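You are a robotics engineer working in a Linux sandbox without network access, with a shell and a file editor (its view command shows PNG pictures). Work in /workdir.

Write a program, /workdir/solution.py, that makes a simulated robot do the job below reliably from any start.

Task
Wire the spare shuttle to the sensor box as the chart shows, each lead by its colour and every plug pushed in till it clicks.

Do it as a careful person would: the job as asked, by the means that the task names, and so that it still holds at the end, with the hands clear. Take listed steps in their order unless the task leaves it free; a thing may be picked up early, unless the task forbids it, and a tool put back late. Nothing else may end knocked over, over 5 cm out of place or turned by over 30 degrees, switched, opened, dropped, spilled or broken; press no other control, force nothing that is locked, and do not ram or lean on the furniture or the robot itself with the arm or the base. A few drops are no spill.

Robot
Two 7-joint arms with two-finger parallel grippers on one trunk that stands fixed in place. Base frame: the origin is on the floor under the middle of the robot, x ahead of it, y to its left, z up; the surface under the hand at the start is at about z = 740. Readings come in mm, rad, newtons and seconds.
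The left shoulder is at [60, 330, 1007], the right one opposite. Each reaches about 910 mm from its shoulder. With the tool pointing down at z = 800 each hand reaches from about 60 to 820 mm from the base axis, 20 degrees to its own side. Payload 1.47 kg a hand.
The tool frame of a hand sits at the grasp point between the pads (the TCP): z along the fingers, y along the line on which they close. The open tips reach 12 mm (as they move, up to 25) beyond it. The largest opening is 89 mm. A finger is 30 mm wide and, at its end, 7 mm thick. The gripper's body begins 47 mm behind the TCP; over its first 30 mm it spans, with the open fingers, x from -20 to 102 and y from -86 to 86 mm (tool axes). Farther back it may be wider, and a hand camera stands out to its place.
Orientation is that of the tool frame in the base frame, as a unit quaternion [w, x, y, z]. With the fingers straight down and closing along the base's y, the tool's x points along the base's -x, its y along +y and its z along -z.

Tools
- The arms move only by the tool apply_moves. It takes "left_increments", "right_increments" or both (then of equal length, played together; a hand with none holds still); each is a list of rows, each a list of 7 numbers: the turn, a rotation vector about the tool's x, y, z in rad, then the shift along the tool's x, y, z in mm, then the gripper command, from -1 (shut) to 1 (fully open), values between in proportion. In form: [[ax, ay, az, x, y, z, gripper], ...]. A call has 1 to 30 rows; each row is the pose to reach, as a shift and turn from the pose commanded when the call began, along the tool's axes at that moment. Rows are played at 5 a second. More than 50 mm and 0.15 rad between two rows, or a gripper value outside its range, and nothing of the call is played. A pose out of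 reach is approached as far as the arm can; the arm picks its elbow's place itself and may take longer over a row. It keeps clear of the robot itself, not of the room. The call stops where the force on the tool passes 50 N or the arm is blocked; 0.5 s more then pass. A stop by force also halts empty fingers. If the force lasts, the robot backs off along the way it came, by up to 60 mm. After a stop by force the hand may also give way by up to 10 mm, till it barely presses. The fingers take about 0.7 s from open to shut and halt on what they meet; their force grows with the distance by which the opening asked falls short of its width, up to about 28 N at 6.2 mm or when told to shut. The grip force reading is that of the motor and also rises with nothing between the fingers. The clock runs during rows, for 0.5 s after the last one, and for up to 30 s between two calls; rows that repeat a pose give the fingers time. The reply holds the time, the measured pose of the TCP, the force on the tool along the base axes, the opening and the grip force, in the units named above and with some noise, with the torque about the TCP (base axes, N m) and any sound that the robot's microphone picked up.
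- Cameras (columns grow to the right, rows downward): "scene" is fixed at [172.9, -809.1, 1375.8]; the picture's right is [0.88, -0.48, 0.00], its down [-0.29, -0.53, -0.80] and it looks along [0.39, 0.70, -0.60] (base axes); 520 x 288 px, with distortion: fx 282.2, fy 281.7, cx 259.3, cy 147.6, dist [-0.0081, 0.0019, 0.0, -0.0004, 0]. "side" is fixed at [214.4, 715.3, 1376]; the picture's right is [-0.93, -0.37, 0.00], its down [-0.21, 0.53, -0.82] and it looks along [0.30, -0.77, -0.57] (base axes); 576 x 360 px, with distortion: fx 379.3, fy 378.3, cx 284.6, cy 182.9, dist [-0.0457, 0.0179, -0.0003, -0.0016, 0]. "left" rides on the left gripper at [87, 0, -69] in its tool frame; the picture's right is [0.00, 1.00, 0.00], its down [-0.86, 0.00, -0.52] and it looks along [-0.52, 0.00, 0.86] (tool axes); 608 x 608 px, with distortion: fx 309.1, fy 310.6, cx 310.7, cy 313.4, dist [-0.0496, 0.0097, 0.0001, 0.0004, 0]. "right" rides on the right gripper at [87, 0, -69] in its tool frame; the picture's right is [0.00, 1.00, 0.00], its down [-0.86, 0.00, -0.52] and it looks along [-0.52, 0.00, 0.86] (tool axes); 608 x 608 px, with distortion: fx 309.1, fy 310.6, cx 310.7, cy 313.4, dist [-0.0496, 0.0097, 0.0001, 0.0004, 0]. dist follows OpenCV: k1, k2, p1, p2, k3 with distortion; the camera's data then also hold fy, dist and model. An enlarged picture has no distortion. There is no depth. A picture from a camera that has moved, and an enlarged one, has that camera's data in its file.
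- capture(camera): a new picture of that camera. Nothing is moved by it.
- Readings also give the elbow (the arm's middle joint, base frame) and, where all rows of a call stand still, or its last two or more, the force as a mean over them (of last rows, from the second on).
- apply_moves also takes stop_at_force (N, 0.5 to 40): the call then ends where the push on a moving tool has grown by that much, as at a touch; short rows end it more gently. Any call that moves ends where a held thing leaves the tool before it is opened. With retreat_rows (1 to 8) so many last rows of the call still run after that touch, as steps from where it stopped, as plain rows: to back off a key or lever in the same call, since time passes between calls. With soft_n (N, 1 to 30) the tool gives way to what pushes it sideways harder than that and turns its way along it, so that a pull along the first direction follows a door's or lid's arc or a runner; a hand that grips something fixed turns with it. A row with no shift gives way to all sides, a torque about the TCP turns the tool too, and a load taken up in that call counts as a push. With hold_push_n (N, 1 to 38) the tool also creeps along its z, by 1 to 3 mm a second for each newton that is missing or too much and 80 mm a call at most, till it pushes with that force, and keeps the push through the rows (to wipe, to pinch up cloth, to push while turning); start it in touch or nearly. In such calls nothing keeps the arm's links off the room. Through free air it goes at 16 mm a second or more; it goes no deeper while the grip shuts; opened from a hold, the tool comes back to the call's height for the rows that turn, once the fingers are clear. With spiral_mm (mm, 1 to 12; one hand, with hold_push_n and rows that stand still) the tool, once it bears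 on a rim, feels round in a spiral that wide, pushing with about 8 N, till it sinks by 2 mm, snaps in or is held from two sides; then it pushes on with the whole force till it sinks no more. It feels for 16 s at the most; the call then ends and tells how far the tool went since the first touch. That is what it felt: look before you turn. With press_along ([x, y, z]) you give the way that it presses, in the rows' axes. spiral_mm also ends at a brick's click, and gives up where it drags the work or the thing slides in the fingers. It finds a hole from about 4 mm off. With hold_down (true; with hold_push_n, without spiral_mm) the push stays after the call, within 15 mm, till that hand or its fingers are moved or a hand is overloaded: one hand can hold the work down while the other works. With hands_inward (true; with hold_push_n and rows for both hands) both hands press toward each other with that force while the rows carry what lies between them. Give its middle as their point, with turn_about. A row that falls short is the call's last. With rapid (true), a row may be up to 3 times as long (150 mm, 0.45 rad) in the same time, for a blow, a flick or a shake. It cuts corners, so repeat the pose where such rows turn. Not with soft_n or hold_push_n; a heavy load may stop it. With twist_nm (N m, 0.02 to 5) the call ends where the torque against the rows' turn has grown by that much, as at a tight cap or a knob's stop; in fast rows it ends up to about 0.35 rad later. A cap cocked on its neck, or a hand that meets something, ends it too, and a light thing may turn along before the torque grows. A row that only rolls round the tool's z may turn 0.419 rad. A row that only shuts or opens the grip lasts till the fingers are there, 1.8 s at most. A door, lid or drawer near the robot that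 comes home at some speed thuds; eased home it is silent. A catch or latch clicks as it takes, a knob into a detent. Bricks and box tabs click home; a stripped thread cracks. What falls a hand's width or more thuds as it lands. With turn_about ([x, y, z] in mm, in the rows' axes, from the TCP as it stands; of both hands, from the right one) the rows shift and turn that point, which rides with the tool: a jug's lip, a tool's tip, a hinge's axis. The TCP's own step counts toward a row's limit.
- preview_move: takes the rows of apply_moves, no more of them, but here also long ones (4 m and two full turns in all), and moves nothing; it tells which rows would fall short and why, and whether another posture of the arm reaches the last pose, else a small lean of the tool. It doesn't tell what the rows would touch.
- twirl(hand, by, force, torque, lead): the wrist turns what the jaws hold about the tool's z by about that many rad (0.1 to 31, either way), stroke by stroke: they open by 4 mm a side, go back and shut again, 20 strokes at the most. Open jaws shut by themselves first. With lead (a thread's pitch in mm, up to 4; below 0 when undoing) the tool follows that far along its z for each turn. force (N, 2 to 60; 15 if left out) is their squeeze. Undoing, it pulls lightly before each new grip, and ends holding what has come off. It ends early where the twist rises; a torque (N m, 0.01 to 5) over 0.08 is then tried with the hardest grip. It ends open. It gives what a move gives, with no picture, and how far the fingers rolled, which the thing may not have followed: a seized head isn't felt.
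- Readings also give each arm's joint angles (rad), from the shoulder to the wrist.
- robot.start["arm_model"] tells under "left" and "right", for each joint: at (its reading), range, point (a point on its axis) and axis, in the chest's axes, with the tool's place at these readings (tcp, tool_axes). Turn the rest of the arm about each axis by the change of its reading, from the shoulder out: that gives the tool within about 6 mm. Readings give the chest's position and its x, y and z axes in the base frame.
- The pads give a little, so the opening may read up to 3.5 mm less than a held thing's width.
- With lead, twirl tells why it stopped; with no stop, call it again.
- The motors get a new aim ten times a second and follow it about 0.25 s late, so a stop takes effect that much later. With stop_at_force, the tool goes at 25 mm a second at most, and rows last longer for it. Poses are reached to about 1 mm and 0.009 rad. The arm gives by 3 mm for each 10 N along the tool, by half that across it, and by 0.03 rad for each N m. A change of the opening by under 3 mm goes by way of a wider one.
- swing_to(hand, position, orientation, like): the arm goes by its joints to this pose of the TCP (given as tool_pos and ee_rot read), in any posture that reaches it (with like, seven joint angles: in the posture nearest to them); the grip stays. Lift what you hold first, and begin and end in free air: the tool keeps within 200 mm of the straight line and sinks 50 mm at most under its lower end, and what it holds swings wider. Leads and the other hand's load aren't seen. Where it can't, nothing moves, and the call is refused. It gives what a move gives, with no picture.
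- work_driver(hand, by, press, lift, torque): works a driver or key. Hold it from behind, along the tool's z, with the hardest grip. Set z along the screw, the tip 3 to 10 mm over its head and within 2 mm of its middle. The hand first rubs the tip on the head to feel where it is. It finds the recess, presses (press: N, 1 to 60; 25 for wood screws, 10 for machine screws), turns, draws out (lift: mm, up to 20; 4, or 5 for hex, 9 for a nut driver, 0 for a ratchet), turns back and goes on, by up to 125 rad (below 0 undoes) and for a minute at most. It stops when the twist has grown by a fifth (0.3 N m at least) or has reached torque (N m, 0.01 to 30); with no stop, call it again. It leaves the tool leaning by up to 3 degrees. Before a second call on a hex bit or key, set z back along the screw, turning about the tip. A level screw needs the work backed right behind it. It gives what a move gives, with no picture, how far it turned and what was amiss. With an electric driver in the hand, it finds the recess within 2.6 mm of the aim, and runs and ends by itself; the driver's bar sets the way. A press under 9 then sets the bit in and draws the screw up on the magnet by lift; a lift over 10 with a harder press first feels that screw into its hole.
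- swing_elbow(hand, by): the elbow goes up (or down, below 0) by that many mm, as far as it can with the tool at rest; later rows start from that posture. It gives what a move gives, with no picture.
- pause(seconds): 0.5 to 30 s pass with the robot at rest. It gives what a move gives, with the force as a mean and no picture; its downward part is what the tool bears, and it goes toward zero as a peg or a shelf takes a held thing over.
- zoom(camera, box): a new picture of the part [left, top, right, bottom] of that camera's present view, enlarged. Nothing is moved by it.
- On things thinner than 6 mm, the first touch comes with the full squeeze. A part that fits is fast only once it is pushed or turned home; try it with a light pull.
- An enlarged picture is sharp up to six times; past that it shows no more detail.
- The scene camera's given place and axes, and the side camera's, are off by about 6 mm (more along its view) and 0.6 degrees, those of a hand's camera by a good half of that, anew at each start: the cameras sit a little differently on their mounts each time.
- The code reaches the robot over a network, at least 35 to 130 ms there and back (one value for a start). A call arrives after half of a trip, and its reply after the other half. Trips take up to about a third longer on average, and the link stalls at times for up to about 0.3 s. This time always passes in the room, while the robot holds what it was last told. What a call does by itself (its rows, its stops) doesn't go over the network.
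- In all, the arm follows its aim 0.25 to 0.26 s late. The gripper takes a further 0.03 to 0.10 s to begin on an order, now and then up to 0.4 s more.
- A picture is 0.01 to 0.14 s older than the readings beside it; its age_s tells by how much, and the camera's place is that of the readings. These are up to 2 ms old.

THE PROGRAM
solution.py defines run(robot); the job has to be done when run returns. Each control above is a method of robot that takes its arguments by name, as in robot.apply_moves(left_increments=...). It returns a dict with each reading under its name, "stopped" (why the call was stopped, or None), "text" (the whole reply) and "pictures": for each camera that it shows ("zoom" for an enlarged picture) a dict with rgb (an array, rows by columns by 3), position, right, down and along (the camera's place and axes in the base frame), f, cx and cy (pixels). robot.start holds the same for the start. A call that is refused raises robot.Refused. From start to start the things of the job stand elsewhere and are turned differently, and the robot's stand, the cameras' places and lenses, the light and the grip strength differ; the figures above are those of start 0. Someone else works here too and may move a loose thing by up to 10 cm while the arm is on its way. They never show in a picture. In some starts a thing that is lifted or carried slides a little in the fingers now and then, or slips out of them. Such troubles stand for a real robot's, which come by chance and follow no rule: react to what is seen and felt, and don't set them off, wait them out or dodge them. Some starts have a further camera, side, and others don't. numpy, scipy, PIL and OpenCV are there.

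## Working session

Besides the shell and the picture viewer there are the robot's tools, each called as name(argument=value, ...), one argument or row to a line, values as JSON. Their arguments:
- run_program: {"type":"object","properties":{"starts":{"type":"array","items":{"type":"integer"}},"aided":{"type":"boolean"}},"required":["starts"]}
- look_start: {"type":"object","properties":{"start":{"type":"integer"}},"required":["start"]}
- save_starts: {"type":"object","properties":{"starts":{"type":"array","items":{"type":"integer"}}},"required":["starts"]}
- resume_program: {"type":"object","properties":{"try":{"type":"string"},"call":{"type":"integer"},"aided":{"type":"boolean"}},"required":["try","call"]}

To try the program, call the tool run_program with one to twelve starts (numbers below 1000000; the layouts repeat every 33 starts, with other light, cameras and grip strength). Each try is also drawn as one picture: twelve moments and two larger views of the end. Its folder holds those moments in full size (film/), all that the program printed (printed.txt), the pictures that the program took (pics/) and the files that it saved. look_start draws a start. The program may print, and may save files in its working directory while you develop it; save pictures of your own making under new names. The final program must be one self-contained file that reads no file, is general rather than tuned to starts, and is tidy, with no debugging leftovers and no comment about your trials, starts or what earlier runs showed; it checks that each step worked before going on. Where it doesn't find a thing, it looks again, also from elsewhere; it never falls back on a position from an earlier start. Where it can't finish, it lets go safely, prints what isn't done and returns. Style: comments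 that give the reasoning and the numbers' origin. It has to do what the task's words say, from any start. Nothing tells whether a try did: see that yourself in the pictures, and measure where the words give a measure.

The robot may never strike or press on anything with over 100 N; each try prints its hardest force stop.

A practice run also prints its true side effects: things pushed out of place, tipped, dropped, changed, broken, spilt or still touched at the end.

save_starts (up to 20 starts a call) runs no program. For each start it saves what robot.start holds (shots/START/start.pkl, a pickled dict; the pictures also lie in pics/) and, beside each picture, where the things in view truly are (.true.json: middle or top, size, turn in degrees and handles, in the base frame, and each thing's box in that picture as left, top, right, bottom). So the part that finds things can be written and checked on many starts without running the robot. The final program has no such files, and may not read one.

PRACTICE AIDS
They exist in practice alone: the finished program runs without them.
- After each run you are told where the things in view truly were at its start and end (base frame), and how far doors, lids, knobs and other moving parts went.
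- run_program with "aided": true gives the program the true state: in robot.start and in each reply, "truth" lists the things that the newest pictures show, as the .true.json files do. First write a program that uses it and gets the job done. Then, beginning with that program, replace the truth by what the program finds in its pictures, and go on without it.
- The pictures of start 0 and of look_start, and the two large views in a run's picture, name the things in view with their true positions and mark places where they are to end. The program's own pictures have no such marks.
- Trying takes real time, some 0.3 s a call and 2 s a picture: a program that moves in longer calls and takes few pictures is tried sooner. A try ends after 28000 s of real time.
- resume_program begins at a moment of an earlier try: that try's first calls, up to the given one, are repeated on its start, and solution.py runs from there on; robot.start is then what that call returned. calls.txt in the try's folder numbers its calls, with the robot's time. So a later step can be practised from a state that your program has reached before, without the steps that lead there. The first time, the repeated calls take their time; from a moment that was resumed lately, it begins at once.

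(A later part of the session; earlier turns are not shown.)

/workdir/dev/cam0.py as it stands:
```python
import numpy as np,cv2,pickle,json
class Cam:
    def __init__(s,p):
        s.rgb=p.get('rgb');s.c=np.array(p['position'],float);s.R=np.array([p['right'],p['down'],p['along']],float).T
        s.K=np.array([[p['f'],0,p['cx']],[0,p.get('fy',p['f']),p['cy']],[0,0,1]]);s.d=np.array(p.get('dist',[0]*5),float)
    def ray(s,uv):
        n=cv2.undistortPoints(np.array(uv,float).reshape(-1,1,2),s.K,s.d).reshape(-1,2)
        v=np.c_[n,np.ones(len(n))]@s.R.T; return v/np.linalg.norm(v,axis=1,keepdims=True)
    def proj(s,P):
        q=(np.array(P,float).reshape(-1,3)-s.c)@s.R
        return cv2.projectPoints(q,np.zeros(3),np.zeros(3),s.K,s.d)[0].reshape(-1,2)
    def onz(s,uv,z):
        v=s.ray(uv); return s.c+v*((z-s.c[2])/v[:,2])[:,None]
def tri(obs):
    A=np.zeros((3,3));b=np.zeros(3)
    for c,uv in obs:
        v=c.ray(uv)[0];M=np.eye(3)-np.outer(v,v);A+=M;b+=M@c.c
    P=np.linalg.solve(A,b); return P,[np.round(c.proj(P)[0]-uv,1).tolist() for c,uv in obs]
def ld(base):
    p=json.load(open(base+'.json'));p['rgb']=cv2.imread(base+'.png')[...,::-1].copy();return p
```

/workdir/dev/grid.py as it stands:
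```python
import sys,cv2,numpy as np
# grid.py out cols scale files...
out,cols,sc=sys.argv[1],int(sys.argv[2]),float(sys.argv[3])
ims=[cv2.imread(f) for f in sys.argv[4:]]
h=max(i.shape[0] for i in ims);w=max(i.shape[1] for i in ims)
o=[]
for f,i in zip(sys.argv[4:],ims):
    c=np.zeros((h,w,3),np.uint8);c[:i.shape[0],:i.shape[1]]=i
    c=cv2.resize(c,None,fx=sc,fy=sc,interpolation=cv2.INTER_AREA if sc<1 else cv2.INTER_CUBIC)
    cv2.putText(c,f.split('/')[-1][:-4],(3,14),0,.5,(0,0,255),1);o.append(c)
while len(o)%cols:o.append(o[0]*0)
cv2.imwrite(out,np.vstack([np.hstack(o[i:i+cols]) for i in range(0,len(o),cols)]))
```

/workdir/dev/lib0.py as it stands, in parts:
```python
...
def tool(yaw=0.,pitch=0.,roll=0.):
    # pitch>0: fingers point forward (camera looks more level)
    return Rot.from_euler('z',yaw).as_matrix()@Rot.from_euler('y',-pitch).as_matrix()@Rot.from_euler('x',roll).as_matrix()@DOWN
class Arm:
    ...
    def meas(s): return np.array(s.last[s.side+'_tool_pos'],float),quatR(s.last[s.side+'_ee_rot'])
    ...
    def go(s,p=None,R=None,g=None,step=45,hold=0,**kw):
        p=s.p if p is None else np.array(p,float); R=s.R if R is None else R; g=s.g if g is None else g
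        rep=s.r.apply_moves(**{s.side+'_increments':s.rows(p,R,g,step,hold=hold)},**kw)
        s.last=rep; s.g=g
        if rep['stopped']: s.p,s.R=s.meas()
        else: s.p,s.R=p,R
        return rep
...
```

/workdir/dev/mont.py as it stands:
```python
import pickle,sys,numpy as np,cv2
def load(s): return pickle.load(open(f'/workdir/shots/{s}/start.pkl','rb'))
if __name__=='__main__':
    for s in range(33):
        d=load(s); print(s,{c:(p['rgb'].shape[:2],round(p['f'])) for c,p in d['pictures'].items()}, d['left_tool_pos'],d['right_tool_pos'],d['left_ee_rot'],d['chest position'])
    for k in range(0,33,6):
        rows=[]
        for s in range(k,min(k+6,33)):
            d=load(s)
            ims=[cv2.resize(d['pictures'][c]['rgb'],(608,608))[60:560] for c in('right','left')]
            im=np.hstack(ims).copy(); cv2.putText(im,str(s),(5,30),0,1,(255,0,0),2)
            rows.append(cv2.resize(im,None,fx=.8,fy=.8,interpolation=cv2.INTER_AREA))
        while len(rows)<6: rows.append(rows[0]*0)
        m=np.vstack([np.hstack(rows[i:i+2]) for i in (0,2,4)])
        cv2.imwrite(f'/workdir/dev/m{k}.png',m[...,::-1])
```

View /workdir/dev/g.png

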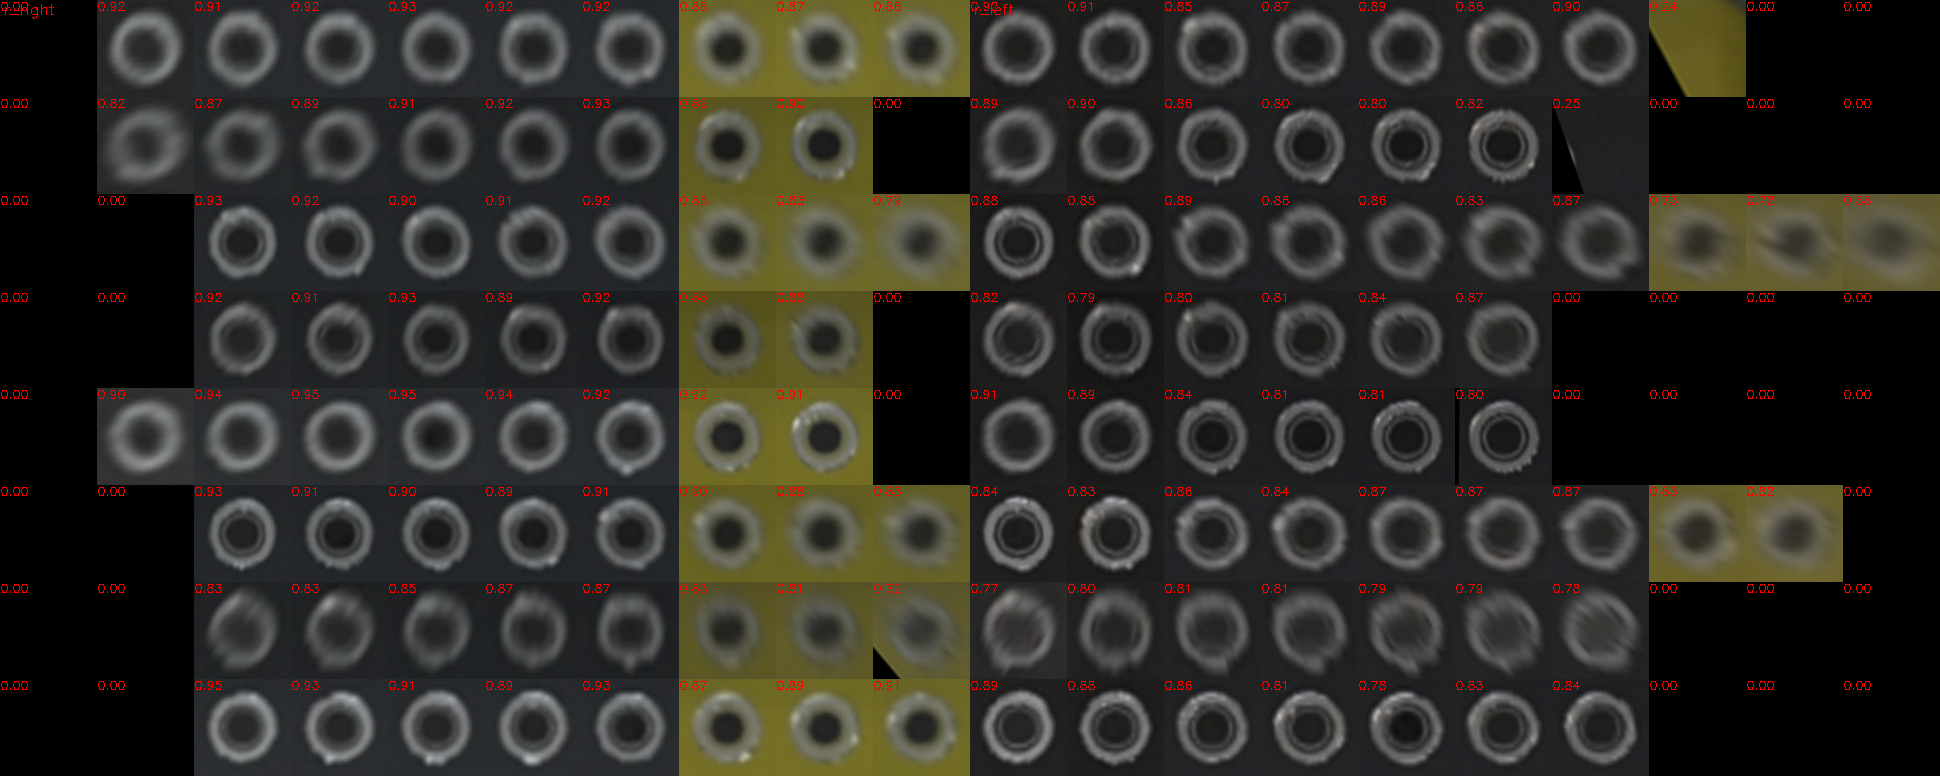

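```bash
cd /workdir; cat dev/lib0.py > solution.py; cat >> solution.py <<'E'
def brief(r,s):
    print(r['clock'],r[s+'_tool_pos'],r[s+'_ee_rot'],'F',r.get(s+'_mean force',r[s+'_ft_force']),r[s+'_wrist_torque'],'w',r[s+'_gripper_width'],r[s+'_finger_force'],r['stopped'],{k:r[k] for k in r if k not in r0 and 'allow' not in k and k!='truth' and 'mean' not in k},[t['centre'] for t in r['truth'] if t['name']=='yellow plug'][:1])
def run(robot):
    global r0
    z=[0,0,0,0,0,0,-1.]
    r0=robot.start=robot.apply_moves(right_increments=[z])
    R=Arm(robot,'right');R.g=-1
    for i in range(2):
        R.p,R.R=R.meas(); r=R.go([645,0.1,800],tool(),hold=2); brief(r,'right')
    robot.zoom(camera='right',box=[255,380,365,490])
    for i in range(20):
        r=R.go(R.p+[1,0,0],hold=3); brief(r,'right')
        if r['right_mean force'][0]<-22: break
    print(r['text'])
    robot.zoom(camera='right',box=[255,380,365,490])
    for i in range(6):
        r=R.go(R.p-[1,0,0],hold=3); brief(r,'right')
        if r['right_mean force'][0]>5: break
    r=R.go(g=-.4,hold=3); brief(r,'right')
    r=R.go(R.p+[-10,0,50],hold=3); brief(r,'right')
    robot.capture(camera='right')
    r=R.go([560,-30,850],tool(0,.4),g=1,hold=3); brief(r,'right')
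    robot.capture(camera='right')
    robot.zoom(camera='right',box=[255,330,415,490])
E
```

```text
(no output)
```

resume_program(
  try="005_start0",
  call=50,
  aided=true,
)

```text
start 0: the program ran to its end; ended at 110 s after 37 calls; force stops 0; side effects: none; picture: runs/006_start0/film.png
truly, at the start (base frame, mm): yellow lead middle [442.0, -60.0, 743.0]; yellow plug middle [586.0, -12.0, 747.0], turned -97.0 degrees; yellow plug middle [571.0, -139.0, 747.0], turned -97.0 degrees; blue lead middle [457.0, 321.0, 743.0]; blue plug middle [601.0, 369.0, 747.0], turned -96.0 degrees; blue plug middle [587.0, 242.0, 747.0], turned -96.0 degrees; orange lead middle [430.0, -321.0, 743.0]; orange plug middle [500.0, -186.0, 747.0], turned -53.0 degrees; orange plug middle [578.0, -288.0, 747.0], turned -53.0 degrees; black lead middle [348.0, -1.0, 740.0]; black plug middle [480.0, 69.0, 747.0], turned -90.0 degrees; black plug middle [490.0, -58.0, 747.0], turned -87.0 degrees; green lead middle [370.0, -481.0, 741.0]; green plug middle [460.0, -357.0, 748.0], turned -61.0 degrees; green plug middle [521.0, -470.0, 747.0], turned -61.0 degrees
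truly, at the end (base frame, mm): yellow lead middle [489.0, -47.0, 750.0]; yellow plug middle [665.0, 0.0, 779.0], turned -90.0 degrees; yellow plug middle [576.0, -139.0, 748.0], turned -93.0 degrees; blue lead middle [457.0, 321.0, 743.0]; blue plug middle [601.0, 369.0, 747.0], turned -96.0 degrees; blue plug middle [587.0, 242.0, 747.0], turned -96.0 degrees; orange lead middle [430.0, -321.0, 743.0]; orange plug middle [500.0, -186.0, 747.0], turned -53.0 degrees; orange plug middle [578.0, -288.0, 747.0], turned -53.0 degrees; black lead middle [390.0, 14.0, 743.0]; black plug middle [480.0, 69.0, 748.0], turned -92.0 degrees; black plug middle [560.0, 28.0, 748.0], turned -75.0 degrees; green lead middle [370.0, -481.0, 741.0]; green plug middle [460.0, -357.0, 748.0], turned -61.0 degrees; green plug middle [521.0, -470.0, 747.0], turned -61.0 degrees; wiring chart middle [885.0, -15.0, 899.0], turned -85.0 degrees
99.3] [0.003, 0.004, 1.0, 0.003] F [-7.58, -1.66, 1.66] [-0.07, 0.06, -0.05] w 14.7 27.8 None {} [[664.0, 1.0, 780.0]]
94.0 [657.0, 0.3, 799.4] [0.002, 0.003, 1.0, 0.004] F [-9.17, -1.48, 1.44] [-0.03, 0.14, -0.06] w 14.7 27.8 None {} [[664.0, 0.0, 780.0]]
95.5 [657.4, 0.3, 799.4] [0.001, 0.002, 1.0, 0.004] F [-9.95, -1.1, 1.68] [-0.03, 0.14, -0.01] w 14.7 28.1 None {} [[665.0, 0.0, 780.0]]
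clock: 95.5
left_tool_pos: [376.4, 377.8, 1049.1]
left_ee_rot: [0.0, -0.001, 1.0, -0.002]
left_ft_force: [0.8, 0.1, 0.7]
left_mean force: [-0.19, -0.02, 0.27]
left_wrist_torque: [0.02, 0.0, 0.02]
left_gripper_width: 88.7
left_finger_force: 0.1
left_joint angles: [0.475, -0.627, -0.468, 2.297, -0.267, 1.424, -3.014]
left_elbow: [-49.0, 413.1, 1270.9]
right_tool_pos: [657.4, 0.3, 799.4]
right_ee_rot: [0.001, 0.002, 1.0, 0.004]
right_ft_force: [-9.1, -1.0, 1.6]
right_mean force: [-9.95, -1.1, 1.68]
right_wrist_torque: [-0.03, 0.14, -0.01]
right_gripper_width: 14.7
right_finger_force: 28.1
right_joint angles: [3.063, -1.477, -1.607, 1.044, -1.47, 1.58, -2.175]
right_elbow: [355.1, -299.2, 1033.2]
right joints allow a turn about the tool's z of: [5.236, -0.873]
chest position: [-0.1, 0.0, 1007.1]
chest axes: [[1.0, 0.0, 0.0003], [0.0, 1.0, 0.0], [-0.0003, 0.0, 1.0]]
97.0 [657.4, 0.3, 799.4] [0.003, 0.003, 1.0, 0.004] F [-6.95, -1.04, 1.27] [-0.03, 0.13, -0.04] w 14.7 28.1 None {} [[665.0, 0.0, 780.0]]
98.4 [657.3, 0.3, 799.3] [0.003, 0.003, 1.0, 0.004] F [-3.18, 0.32, -0.14] [-0.03, 0.02, 0.01] w 14.7 27.8 None {} [[665.0, 0.0, 779.0]]
99.8 [657.3, 0.1, 799.3] [0.004, 0.001, 1.0, 0.005] F [-0.38, 2.82, -1.86] [0.03, 0.02, 0.09] w 14.7 28.1 None {} [[665.0, 0.0, 779.0]]
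101.2 [657.3, 0.1, 799.2] [0.004, 0.002, 1.0, 0.005] F [1.28, 3.26, -2.37] [0.05, 0.03, 0.13] w 14.7 27.7 None {} [[665.0, 0.0, 779.0]]
102.6 [657.3, 0.1, 799.2] [0.004, 0.002, 1.0, 0.005] F [1.53, 3.48, -1.99] [0.06, 0.05, 0.11] w 14.7 27.9 None {} [[665.0, 0.0, 779.0]]
104.0 [657.3, 0.1, 799.2] [0.005, 0.003, 1.0, 0.005] F [3.28, 3.6, -2.2] [0.09, 0.01, 0.06] w 14.7 27.9 None {} [[665.0, 0.0, 779.0]]
106.0 [657.2, 0.2, 799.2] [0.005, 0.003, 1.0, 0.005] F [0.02, -0.01, -0.03] [-0.02, 0.02, -0.01] w 26.5 0.1 None {} [[665.0, 0.0, 779.0]]
107.6 [644.8, -2.8, 849.1] [0.005, 0.003, 1.0, 0.002] F [-0.02, 0.19, 0.25] [0.0, -0.01, -0.01] w 26.5 0.0 None {} [[665.0, 0.0, 779.0]]
109.8 [555.7, -30.7, 849.5] [0.204, 0.003, 0.979, 0.002] F [-0.03, 0.13, 0.26] [0.03, 0.01, -0.02] w 88.1 0.1 None {} [[665.0, 0.0, 779.0]]
```

```bash
cd /workdir; head -22 runs/006_start0/printed.txt | cut -c1-250; P=runs/006_start0/pics; python3 dev/grid.py dev/g.png 3 .9 $(ls $P/*.png | tail -5)
```

```text
66.0 [645.1, 0.2, 801.2] [-0.003, -0.003, 1.0, 0.001] F [0.1, -0.03, -0.07] [0.0, 0.01, -0.03] w 14.7 28.3 None {} [[652.0, 0.0, 781.0]]
67.2 [643.1, 1.2, 799.6] [0.003, 0.002, 1.0, 0.003] F [-0.03, 0.14, 0.19] [0.02, 0.01, 0.01] w 14.7 28.0 None {} [[651.0, 1.0, 780.0]]
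68.8 [643.1, 1.1, 799.5] [0.003, 0.002, 1.0, 0.003] F [0.03, -0.09, -0.04] [0.01, 0.01, 0.02] w 14.7 28.4 None {} [[651.0, 1.0, 779.0]]
70.2 [644.4, 1.5, 799.4] [0.003, 0.002, 1.0, 0.003] F [-0.28, -0.07, -0.08] [0.0, 0.03, 0.02] w 14.7 27.9 None {} [[652.0, 2.0, 779.0]]
71.6 [645.6, 1.6, 799.6] [0.003, 0.002, 1.0, 0.003] F [0.14, 0.25, -0.08] [-0.03, 0.02, -0.02] w 14.7 28.0 None {} [[653.0, 2.0, 780.0]]
73.0 [646.8, 1.4, 799.7] [0.003, 0.002, 1.0, 0.003] F [0.02, -0.29, -0.15] [0.03, 0.03, 0.0] w 14.7 27.6 None {} [[654.0, 1.0, 780.0]]
74.4 [646.8, 1.4, 799.6] [0.003, 0.002, 1.0, 0.003] F [-0.3, 0.16, -0.2] [0.01, -0.01, -0.01] w 14.7 27.7 None {} [[654.0, 1.0, 780.0]]
75.8 [647.6, 1.6, 799.4] [0.002, 0.002, 1.0, 0.002] F [0.17, -0.13, 0.18] [0.02, -0.02, 0.02] w 14.7 27.8 None {} [[655.0, 2.0, 779.0]]
77.2 [648.8, 1.9, 800.3] [0.002, 0.002, 1.0, 0.002] F [-0.09, -0.18, -0.45] [-0.02, -0.01, 0.01] w 14.7 27.9 None {} [[656.0, 2.0, 780.0]]
78.6 [650.3, 1.9, 799.6] [0.002, 0.002, 1.0, 0.002] F [-0.14, 0.15, -0.1] [0.0, -0.02, 0.0] w 14.7 27.9 None {} [[658.0, 2.0, 780.0]]
80.0 [651.7, 0.6, 799.3] [0.003, 0.003, 1.0, 0.001] F [-1.1, -1.66, 1.43] [-0.05, -0.04, -0.07] w 14.7 27.7 None {} [[659.0, 1.0, 779.0]]
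81.4 [651.9, 0.7, 799.4] [0.002, 0.003, 1.0, 0.0] F [-1.24, -2.81, 1.53] [-0.07, -0.01, -0.12] w 14.7 28.6 None {} [[659.0, 1.0, 780.0]]
82.8 [652.6, 0.7, 799.3] [0.001, 0.004, 1.0, 0.001] F [-1.55, -2.35, 0.74] [-0.06, -0.01, -0.06] w 14.7 28.1 None {} [[660.0, 1.0, 780.0]]
84.2 [653.5, 0.6, 799.4] [0.0, 0.003, 1.0, 0.0] F [-2.74, -2.17, -0.21] [-0.07, 0.06, -0.1] w 14.7 28.1 None {} [[661.0, 1.0, 780.0]]
85.6 [654.2, 0.5, 799.5] [0.0, 0.003, 1.0, 0.0] F [-3.33, -2.59, 0.54] [-0.03, 0.06, -0.09] w 14.7 28.0 None {} [[662.0, 1.0, 780.0]]
87.0 [655.6, 0.4, 799.6] [0.0, 0.002, 1.0, 0.001] F [-3.86, -1.44, 0.25] [-0.03, 0.06, -0.09] w 14.7 28.1 None {} [[663.0, 0.0, 780.0]]
88.4 [655.6, 0.4, 799.6] [0.0, 0.002, 1.0, 0.001] F [-3.6, -1.88, 0.37] [-0.02, 0.06, -0.06] w 14.7 28.1 None {} [[663.0, 0.0, 780.0]]
89.8 [656.1, 0.6, 799.6] [-0.001, 0.001, 1.0, 0.001] F [-5.42, -2.13, 0.06] [-0.03, 0.13, -0.08] w 14.7 27.5 None {} [[664.0, 0.0, 780.0]]
91.2 [656.1, 0.6, 799.6] [-0.001, 0.001, 1.0, 0.002] F [-5.15, -1.5, 0.84] [-0.01, 0.09, -0.05] w 14.7 27.6 None {} [[664.0, 0.0, 780.0]]
92.7 [656.9, 0.4, 799.3] [0.003, 0.004, 1.0, 0.003] F [-7.58, -1.66, 1.66] [-0.07, 0.06, -0.05] w 14.7 27.8 None {} [[664.0, 1.0, 780.0]]
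94.0 [657.0, 0.3, 799.4] [0.002, 0.003, 1.0, 0.004] F [-9.17, -1.48, 1.44] [-0.03, 0.14, -0.06] w 14.7 27.8 None {} [[664.0, 0.0, 780.0]]
95.5 [657.4, 0.3, 799.4] [0.001, 0.002, 1.0, 0.004] F [-9.95, -1.1, 1.68] [-0.03, 0.14, -0.01] w 14.7 28.1 None {} [[665.0, 0.0, 780.0]]
```

View /workdir/dev/g.png

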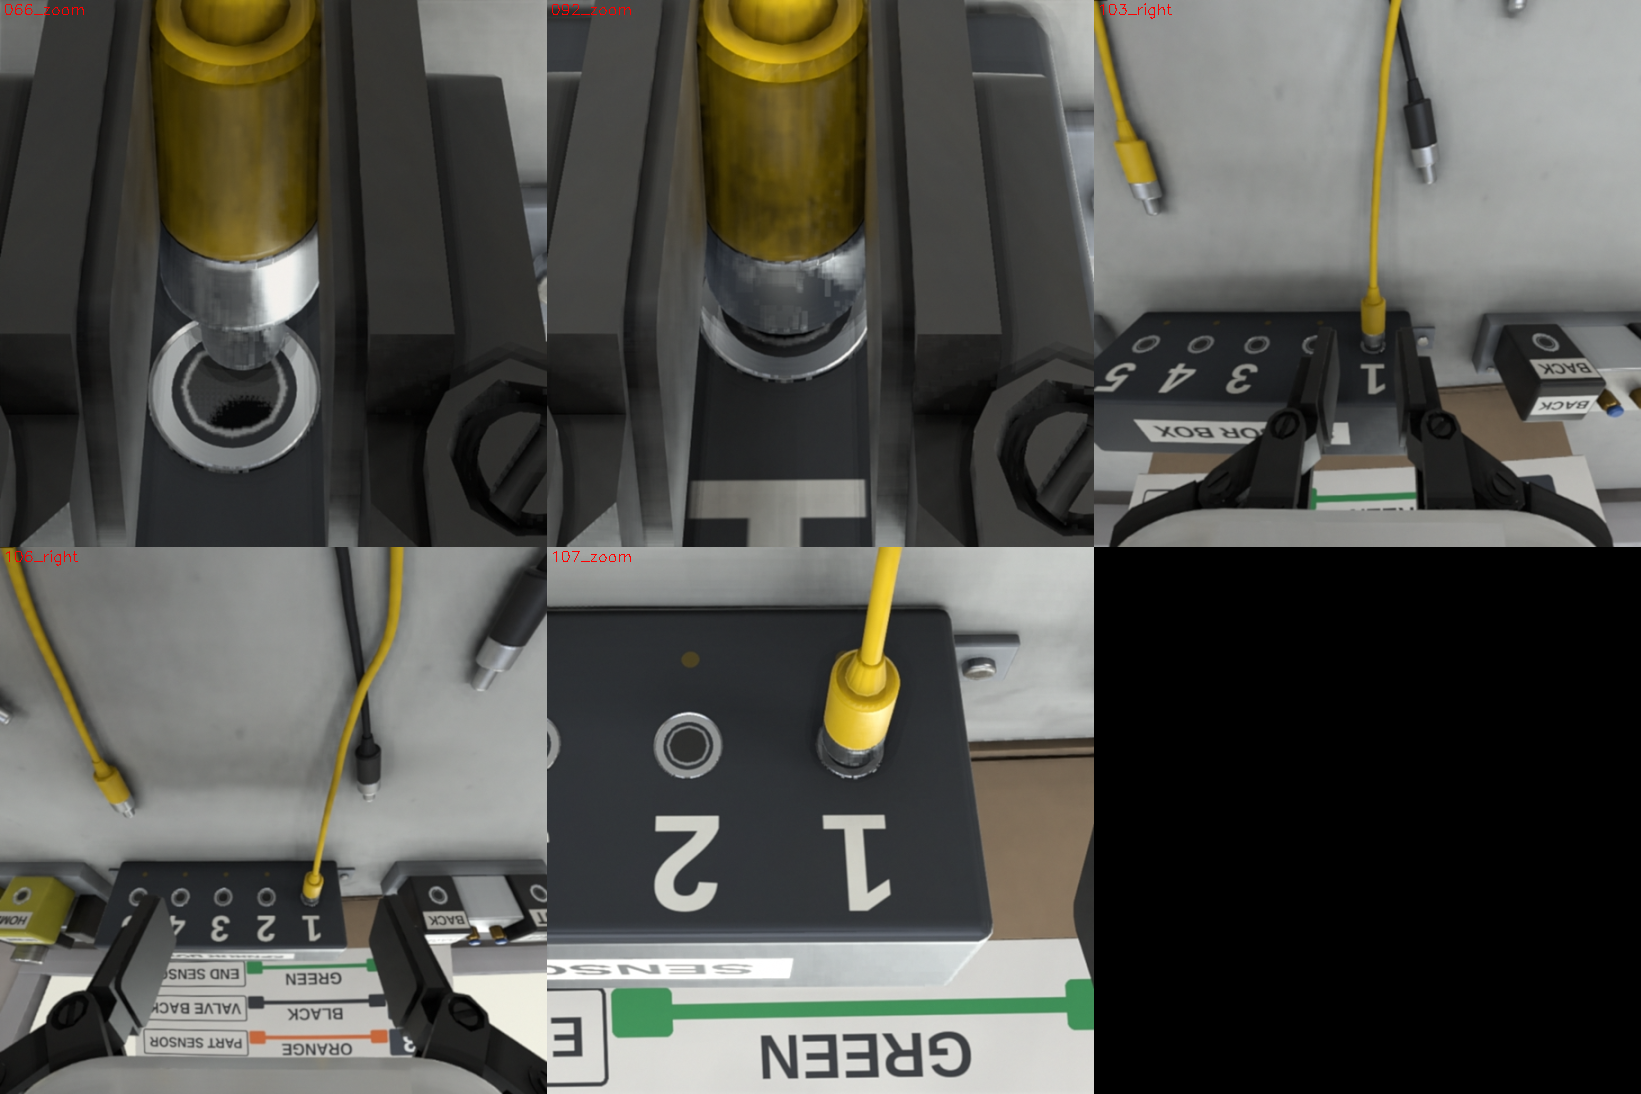

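```bash
cd /workdir; sed -n '48,56p;72,78p' runs/006_start0/calls.txt; cat dev/lib0.py > solution.py; cat >> solution.py <<'E'
def brief(r,s):
    print(r['clock'],r[s+'_tool_pos'],r[s+'_ee_rot'],'F',r.get(s+'_mean force',r[s+'_ft_force']),r[s+'_wrist_torque'],'w',r[s+'_gripper_width'],r[s+'_finger_force'],r['stopped'],{k:r[k] for k in r if k not in r0 and 'allow' not in k and k!='truth' and 'mean' not in k},[t['centre'] for t in r['truth'] if t['name']=='yellow plug'][:1])
def run(robot):
    global r0
    z=[0,0,0,0,0,0,-1.]
    r0=robot.start=robot.apply_moves(right_increments=[z])
    R=Arm(robot,'right');R.g=-1
    for i in range(20):
        r=R.go(R.p+[1,0,0],hold=2); brief(r,'right')
        if 'click' in r['text']: print(r['text'][-400:])
        if r['right_mean force'][0]<-32: break
    robot.zoom(camera='right',box=[255,380,365,490])
    for i in range(16):
        r=R.go(R.p-[2,0,0],hold=2); brief(r,'right')
        if r['right_mean force'][0]>10: break
    r=R.go(g=-.4,hold=3); brief(r,'right')
    r=R.go(R.p+[-10,0,50],hold=3); brief(r,'right')
    r=R.go([560,-30,850],tool(0,.4),g=1,hold=3); brief(r,'right')
    robot.zoom(camera='right',box=[255,330,415,490])
E
```

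```text
48 63.8 s apply_moves
49 63.9 s capture
50 64.0 s zoom
51 64.8 s apply_moves
52 66.0 s apply_moves
53 67.2 s apply_moves
54 67.3 s zoom
55 68.8 s apply_moves
56 70.2 s apply_moves
72 92.7 s apply_moves
73 94.0 s apply_moves
74 95.5 s apply_moves
75 95.5 s zoom
76 97.0 s apply_moves
77 98.4 s apply_moves
78 99.8 s apply_moves
```

resume_program(
  try="006_start0",
  call=74,
  aided=true,
)

```text
start 0: the program ran to its end; ended at 139 s after 36 calls; force stops 0; side effects: none; picture: runs/007_start0/film.png
truly, at the start (base frame, mm): yellow lead middle [442.0, -60.0, 743.0]; yellow plug middle [586.0, -12.0, 747.0], turned -97.0 degrees; yellow plug middle [571.0, -139.0, 747.0], turned -97.0 degrees; blue lead middle [457.0, 321.0, 743.0]; blue plug middle [601.0, 369.0, 747.0], turned -96.0 degrees; blue plug middle [587.0, 242.0, 747.0], turned -96.0 degrees; orange lead middle [430.0, -321.0, 743.0]; orange plug middle [500.0, -186.0, 747.0], turned -53.0 degrees; orange plug middle [578.0, -288.0, 747.0], turned -53.0 degrees; black lead middle [348.0, -1.0, 740.0]; black plug middle [480.0, 69.0, 747.0], turned -90.0 degrees; black plug middle [490.0, -58.0, 747.0], turned -87.0 degrees; green lead middle [370.0, -481.0, 741.0]; green plug middle [460.0, -357.0, 748.0], turned -61.0 degrees; green plug middle [521.0, -470.0, 747.0], turned -61.0 degrees
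truly, at the end (base frame, mm): yellow lead middle [492.0, -44.0, 751.0]; yellow plug middle [667.0, 0.0, 781.0], turned -90.0 degrees; yellow plug middle [578.0, -139.0, 748.0], turned -96.0 degrees; blue lead middle [457.0, 321.0, 743.0]; blue plug middle [601.0, 369.0, 747.0], turned -96.0 degrees; blue plug middle [587.0, 242.0, 747.0], turned -96.0 degrees; orange lead middle [430.0, -321.0, 743.0]; orange plug middle [500.0, -186.0, 747.0], turned -53.0 degrees; orange plug middle [578.0, -288.0, 747.0], turned -53.0 degrees; black lead middle [395.0, 17.0, 743.0]; black plug middle [480.0, 69.0, 748.0], turned -93.0 degrees; black plug middle [566.0, 40.0, 748.0], turned -73.0 degrees; green lead middle [370.0, -481.0, 741.0]; green plug middle [460.0, -357.0, 748.0], turned -61.0 degrees; green plug middle [521.0, -470.0, 747.0], turned -61.0 degrees; wiring chart middle [885.0, -15.0, 899.0], turned -85.0 degrees
0.0, 0.0, 780.0]]
115.5 [662.5, -0.5, 799.8] [-0.004, 0.0, 1.0, 0.013] F [-24.44, 5.25, 1.51] [0.12, 0.54, 0.09] w 14.7 28.0 None {} [[670.0, 0.0, 780.0]]
116.8 [662.5, -0.5, 799.8] [-0.004, 0.0, 1.0, 0.013] F [-27.11, 5.16, 3.21] [0.11, 0.54, 0.1] w 14.7 28.1 None {} [[670.0, 0.0, 780.0]]
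118.0 [662.6, -0.5, 799.9] [-0.004, 0.002, 1.0, 0.015] F [-28.54, 4.78, 3.39] [0.04, 0.56, 0.14] w 14.7 28.1 None {} [[670.0, 0.0, 780.0]]
119.2 [662.6, -0.5, 799.9] [-0.005, 0.002, 1.0, 0.015] F [-28.26, 4.85, 2.67] [0.1, 0.51, 0.15] w 14.7 28.1 None {} [[670.0, 0.0, 780.0]]
120.4 [662.7, -0.6, 800.0] [-0.006, 0.0, 1.0, 0.016] F [-31.37, 6.72, 2.38] [0.15, 0.59, 0.14] w 14.7 28.1 None {} [[670.0, 0.0, 780.0]]
121.7 [662.7, -0.6, 799.9] [-0.005, 0.002, 1.0, 0.016] F [-28.18, 5.19, 2.19] [0.08, 0.52, 0.15] w 14.7 28.0 None {} [[670.0, 0.0, 780.0]]
122.9 [662.6, -0.6, 799.8] [-0.003, 0.002, 1.0, 0.017] F [-22.06, 7.62, 0.87] [0.15, 0.46, 0.23] w 14.7 27.5 None {} [[670.0, 0.0, 780.0]]
124.1 [662.5, -0.7, 799.6] [0.0, 0.002, 1.0, 0.018] F [-14.05, 10.87, 0.25] [0.21, 0.37, 0.33] w 14.7 28.4 None {} [[669.0, 0.0, 780.0]]
125.3 [662.3, -0.8, 799.5] [0.002, 0.002, 1.0, 0.019] F [-8.94, 12.19, -1.62] [0.24, 0.34, 0.35] w 14.7 28.1 None {} [[669.0, 0.0, 780.0]]
126.5 [662.1, -0.9, 799.3] [0.005, 0.002, 1.0, 0.02] F [-3.66, 14.38, -3.62] [0.28, 0.22, 0.42] w 15.4 27.5 None {} [[669.0, 0.0, 780.0]]
127.7 [661.9, -1.0, 799.2] [0.007, 0.002, 1.0, 0.021] F [2.13, 16.86, -4.31] [0.28, 0.12, 0.46] w 15.4 27.2 None {} [[669.0, 0.0, 780.0]]
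128.9 [661.8, -1.2, 799.2] [0.009, 0.001, 1.0, 0.022] F [5.58, 18.15, -5.36] [0.34, 0.05, 0.54] w 15.4 27.4 None {} [[669.0, 0.0, 780.0]]
130.1 [661.2, -1.1, 799.9] [0.01, 0.001, 1.0, 0.023] F [8.49, 19.98, -5.53] [0.35, 0.0, 0.59] w 15.6 27.7 None {} [[669.0, 0.0, 780.0]]
131.3 [660.8, -1.5, 799.7] [0.012, 0.002, 1.0, 0.024] F [9.81, 20.13, -4.65] [0.38, -0.07, 0.61] w 15.6 27.8 None {} [[669.0, 0.0, 780.0]]
132.5 [658.7, -1.6, 800.8] [0.014, 0.001, 1.0, 0.024] F [11.23, 20.0, -3.17] [0.39, -0.16, 0.62] w 15.6 27.9 None {} [[667.0, -1.0, 781.0]]
135.0 [658.3, -0.8, 800.9] [0.015, 0.001, 1.0, 0.024] F [0.17, -0.17, 0.15] [0.02, 0.02, 0.01] w 26.7 0.0 None {} [[667.0, 0.0, 781.0]]
136.6 [649.0, -11.5, 848.4] [0.01, 0.015, 1.0, 0.01] F [0.06, -0.22, 0.53] [-0.01, 0.0, -0.01] w 26.7 0.0 None {} [[667.0, 0.0, 781.0]]
138.6 [560.1, -42.0, 851.3] [0.208, 0.014, 0.978, 0.002] F [-0.11, -0.29, 0.05] [-0.03, 0.01, 0.0] w 88.8 0.0 None {} [[667.0, 0.0, 781.0]]
```

```bash
cd /workdir; head -22 runs/007_start0/printed.txt | cut -c1-250; P=runs/007_start0/pics; python3 dev/grid.py dev/g.png 2 .8 $(ls $P/*zoom.png | tail -2)
```

```text
97.5 [657.4, 0.3, 799.4] [0.001, 0.0, 1.0, 0.004] F [-10.18, 0.56, 1.41] [0.01, 0.15, -0.02] w 14.7 28.3 None {} [[665.0, 0.0, 780.0]]
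98.7 [657.4, 0.3, 799.4] [0.001, 0.0, 1.0, 0.004] F [-10.17, 0.56, 1.24] [-0.01, 0.14, -0.02] w 14.7 27.9 None {} [[665.0, 0.0, 780.0]]
99.9 [658.4, 0.3, 799.6] [0.0, -0.001, 1.0, 0.004] F [-12.24, 0.82, 1.73] [0.01, 0.22, 0.01] w 14.7 27.7 None {} [[666.0, 0.0, 780.0]]
101.1 [659.9, 0.2, 799.6] [0.0, 0.002, 1.0, 0.009] F [-8.94, 2.4, 0.17] [0.04, 0.19, 0.09] w 14.7 27.4 None {} [[667.0, 0.0, 780.0]]
102.3 [661.1, -0.2, 799.6] [0.0, 0.0, 1.0, 0.01] F [-8.18, 4.78, -0.82] [0.11, 0.21, 0.16] w 14.7 27.4 None {'heard': 'snap'} [[669.0, 0.0, 780.0]]
103.5 [662.2, -0.2, 799.6] [0.001, 0.0, 1.0, 0.01] F [-8.7, 4.57, 0.02] [0.09, 0.19, 0.17] w 14.7 28.0 None {} [[669.0, 0.0, 780.0]]
104.7 [662.2, -0.2, 799.6] [0.001, 0.0, 1.0, 0.01] F [-8.79, 4.79, 0.84] [0.05, 0.2, 0.15] w 14.7 27.5 None {} [[669.0, 0.0, 780.0]]
105.9 [662.3, -0.2, 799.7] [-0.001, 0.0, 1.0, 0.01] F [-10.04, 4.49, -0.49] [0.1, 0.23, 0.15] w 14.7 27.2 None {} [[669.0, 0.0, 780.0]]
107.1 [662.4, -0.2, 799.8] [-0.002, 0.002, 1.0, 0.01] F [-11.33, 5.27, -0.27] [0.15, 0.28, 0.24] w 14.7 27.5 None {} [[669.0, 0.0, 780.0]]
108.3 [662.4, -0.1, 799.8] [-0.004, 0.003, 1.0, 0.01] F [-15.49, 4.36, 0.62] [0.09, 0.33, 0.17] w 14.7 27.6 None {} [[669.0, 0.0, 780.0]]
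109.5 [662.5, -0.2, 799.8] [-0.004, 0.002, 1.0, 0.01] F [-16.86, 4.62, 2.35] [0.07, 0.31, 0.1] w 14.7 27.5 None {} [[670.0, 0.0, 780.0]]
110.7 [662.5, -0.4, 799.8] [-0.003, 0.001, 1.0, 0.011] F [-17.66, 5.39, 2.21] [0.06, 0.36, 0.16] w 14.7 28.2 None {} [[670.0, 0.0, 780.0]]
111.9 [662.4, -0.4, 799.7] [-0.002, 0.001, 1.0, 0.012] F [-21.71, 5.19, 2.65] [0.1, 0.44, 0.16] w 14.7 28.3 None {} [[670.0, 0.0, 780.0]]
113.1 [662.4, -0.4, 799.7] [-0.002, 0.001, 1.0, 0.012] F [-21.73, 5.53, 2.68] [0.08, 0.49, 0.15] w 14.7 28.2 None {} [[670.0, 0.0, 780.0]]
114.3 [662.5, -0.5, 799.8] [-0.003, 0.0, 1.0, 0.012] F [-22.96, 5.71, 1.45] [0.09, 0.48, 0.17] w 14.7 27.3 None {} [[670.0, 0.0, 780.0]]
115.5 [662.5, -0.5, 799.8] [-0.004, 0.0, 1.0, 0.013] F [-24.44, 5.25, 1.51] [0.12, 0.54, 0.09] w 14.7 28.0 None {} [[670.0, 0.0, 780.0]]
116.8 [662.5, -0.5, 799.8] [-0.004, 0.0, 1.0, 0.013] F [-27.11, 5.16, 3.21] [0.11, 0.54, 0.1] w 14.7 28.1 None {} [[670.0, 0.0, 780.0]]
118.0 [662.6, -0.5, 799.9] [-0.004, 0.002, 1.0, 0.015] F [-28.54, 4.78, 3.39] [0.04, 0.56, 0.14] w 14.7 28.1 None {} [[670.0, 0.0, 780.0]]
119.2 [662.6, -0.5, 799.9] [-0.005, 0.002, 1.0, 0.015] F [-28.26, 4.85, 2.67] [0.1, 0.51, 0.15] w 14.7 28.1 None {} [[670.0, 0.0, 780.0]]
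120.4 [662.7, -0.6, 800.0] [-0.006, 0.0, 1.0, 0.016] F [-31.37, 6.72, 2.38] [0.15, 0.59, 0.14] w 14.7 28.1 None {} [[670.0, 0.0, 780.0]]
121.7 [662.7, -0.6, 799.9] [-0.005, 0.002, 1.0, 0.016] F [-28.18, 5.19, 2.19] [0.08, 0.52, 0.15] w 14.7 28.0 None {} [[670.0, 0.0, 780.0]]
122.9 [662.6, -0.6, 799.8] [-0.003, 0.002, 1.0, 0.017] F [-22.06, 7.62, 0.87] [0.15, 0.46, 0.23] w 14.7 27.5 None {} [[670.0, 0.0, 780.0]]
```

View /workdir/dev/g.png

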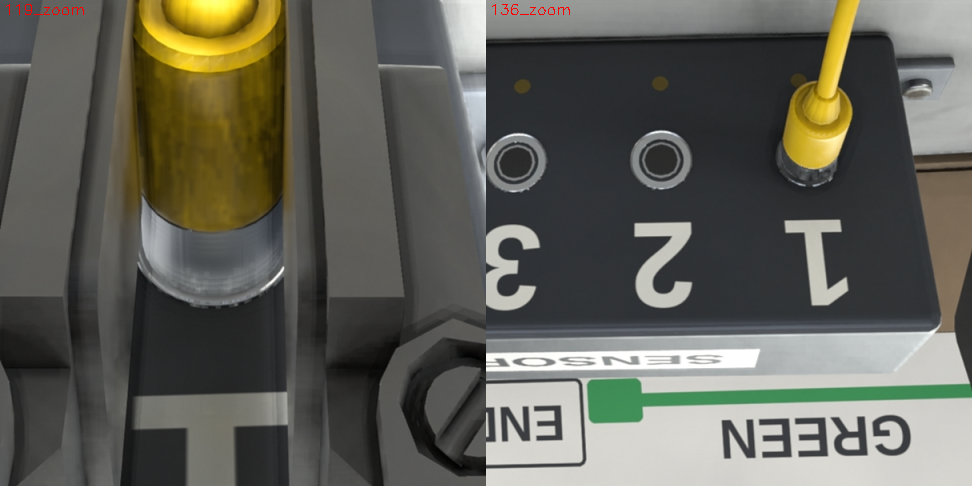

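```bash
cd /workdir; cat > dev/bench0.py <<'E'
import sys; sys.path.insert(0,'/workdir/dev')
from ring0 import *
from mont import load
def ringmap(cam,xs,ys,z=780):
    m=cam.rgb.min(2).astype(np.float32)
    X,Y=np.meshgrid(xs,ys,indexing='ij'); P=np.stack([X,Y,np.full_like(X,z)],-1)
    def samp(dy,dz):
        q=(P+[0,dy,dz]-cam.c)@cam.R; n=q[...,:2]/q[...,2:]; r2=(n**2).sum(-1,keepdims=True); n=n*(1+cam.d[0]*r2+cam.d[1]*r2**2)
        return cv2.remap(m,(n[...,0]*cam.K[0,0]+cam.K[0,2]).astype(np.float32),(n[...,1]*cam.K[1,1]+cam.K[1,2]).astype(np.float32),cv2.INTER_LINEAR)
    a=np.arange(8)*np.pi/4
    ring=np.array([samp(7*np.cos(t),7*np.sin(t)) for t in a]); out=np.array([samp(12*np.cos(t),12*np.sin(t)) for t in a]); c=samp(0,0)
    d=np.sort(ring-np.maximum(out,c),0)[:4].mean(0)
    return d/(ring.mean(0)+20)
if __name__=='__main__':
  B={}
  for s in range(33):
    d=load(s); o=[]
    for side in('left','right'):
        cam=Cam(d['pictures'][side]); xs=np.arange(480,820,1.5); ys=np.arange(-600,500,1.5)
        M=np.clip(ringmap(cam,xs,ys),0,None); M=ni.maximum_filter(M,3)
        best=(0,)
        for yaw in np.radians(np.arange(-12,12.1,.5)):
            T=sum(ni.shift(M,(np.sin(yaw)*k/1.5,-np.cos(yaw)*k/1.5),order=0) for k in(300,200,80,40,0,-40,-80,-195,-275,-355))
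            i,j=np.unravel_index(T.argmax(),T.shape)
            if T[i,j]>best[0]: best=(T[i,j],xs[i],ys[j],np.degrees(yaw))
        o.append(best)
    print(s,np.array(o).ravel()); B[s]=max(o)[1:]
  pickle.dump(B,open('/workdir/dev/bench.pkl','wb'))
E
time python3 dev/bench0.py
```

```text
0 [  3.21 681.   -78.    -0.5    3.07 690.   -84.     0.  ]
1 [  3.76 687.    70.5    0.     2.27 682.5   72.    -0.5 ]
2 [  3.01 679.5  120.     0.5    2.   684.   120.    -0.5 ]
3 [  2.86 691.5  -76.5    0.5    2.76 687.   -81.     0.  ]
4 [  2.84 630.   118.5    0.     3.72 642.   123.     0.  ]
5 [  4.12 636.   -25.5    0.     3.9  634.5  -30.    -0.5 ]
6 [  4.1  633.    69.     0.     3.55 640.5   72.    -0.5 ]
7 [  3.73 532.5   69.     0.     2.28 535.5   72.     0.  ]
8 [  1.83 583.5  -76.5   -0.5    2.93 585.   -85.5   -0.5 ]
9 [  3.16 580.5  -24.     0.     3.18 583.5  -33.     0.  ]
10 [  2.55 636.    63.     0.     2.3  628.5   64.5   -0.5 ]
11 [  3.13 679.5   69.     0.     2.98 684.    66.    -0.5 ]
12 [  2.72 679.5   15.     0.     2.59 684.    21.     0.5 ]
13 [  3.96 582.    66.     0.     2.38 586.5   70.5    0.  ]
14 [  2.82 628.5  -27.    -0.5    2.94 633.   -34.5    0.  ]
15 [  3.28 582.   117.     0.5    1.41 585.   123.    -0.5 ]
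16 [  3.16 681.   -28.5    0.5    3.3  679.5  -25.5   -0.5 ]
17 [  3.28 685.5  124.5   -0.5    2.84 682.5  123.     0.5 ]
18 [  2.7  682.5   70.5   -0.5    3.01 687.    66.     0.  ]
19 [  2.94 633.    24.     0.     3.42 633.    21.    -0.5 ]
20 [  2.86 583.5   18.     0.     2.5  582.    16.5    0.  ]
21 [  2.53 582.    73.5    0.     3.14 586.5   66.    -0.5 ]
22 [  2.68 676.5   21.     0.     2.74 679.5   19.5    0.  ]
23 [  3.25 634.5   19.5   -0.5    2.41 639.    21.    -0.5 ]
24 [  2.73 634.5  -33.     0.     2.35 640.5  -25.5    0.5 ]
25 [  3.23 685.5   24.     0.     2.19 684.    24.    -0.5 ]
26 [  2.31 583.5   67.5    0.     2.63 582.    60.    -0.5 ]
27 [  3.34 687.   -78.     0.     3.1  690.   -79.5   -0.5 ]
28 [  3.05 636.    72.     0.     2.05 643.5   78.    -1.5 ]
29 [  2.38 531.    15.    -0.5    2.56 537.    22.5   -0.5 ]
30 [  2.71 582.   -76.5    0.     3.51 579.   -81.     0.5 ]
31 [  3.58 636.    18.     0.     3.82 631.5   18.    -0.5 ]
32 [  2.32 586.5   16.5   -0.5    2.22 579.    12.    -0.5 ]
real	1m2.566s
user	1m1.945s
sys	0m1.488s
```

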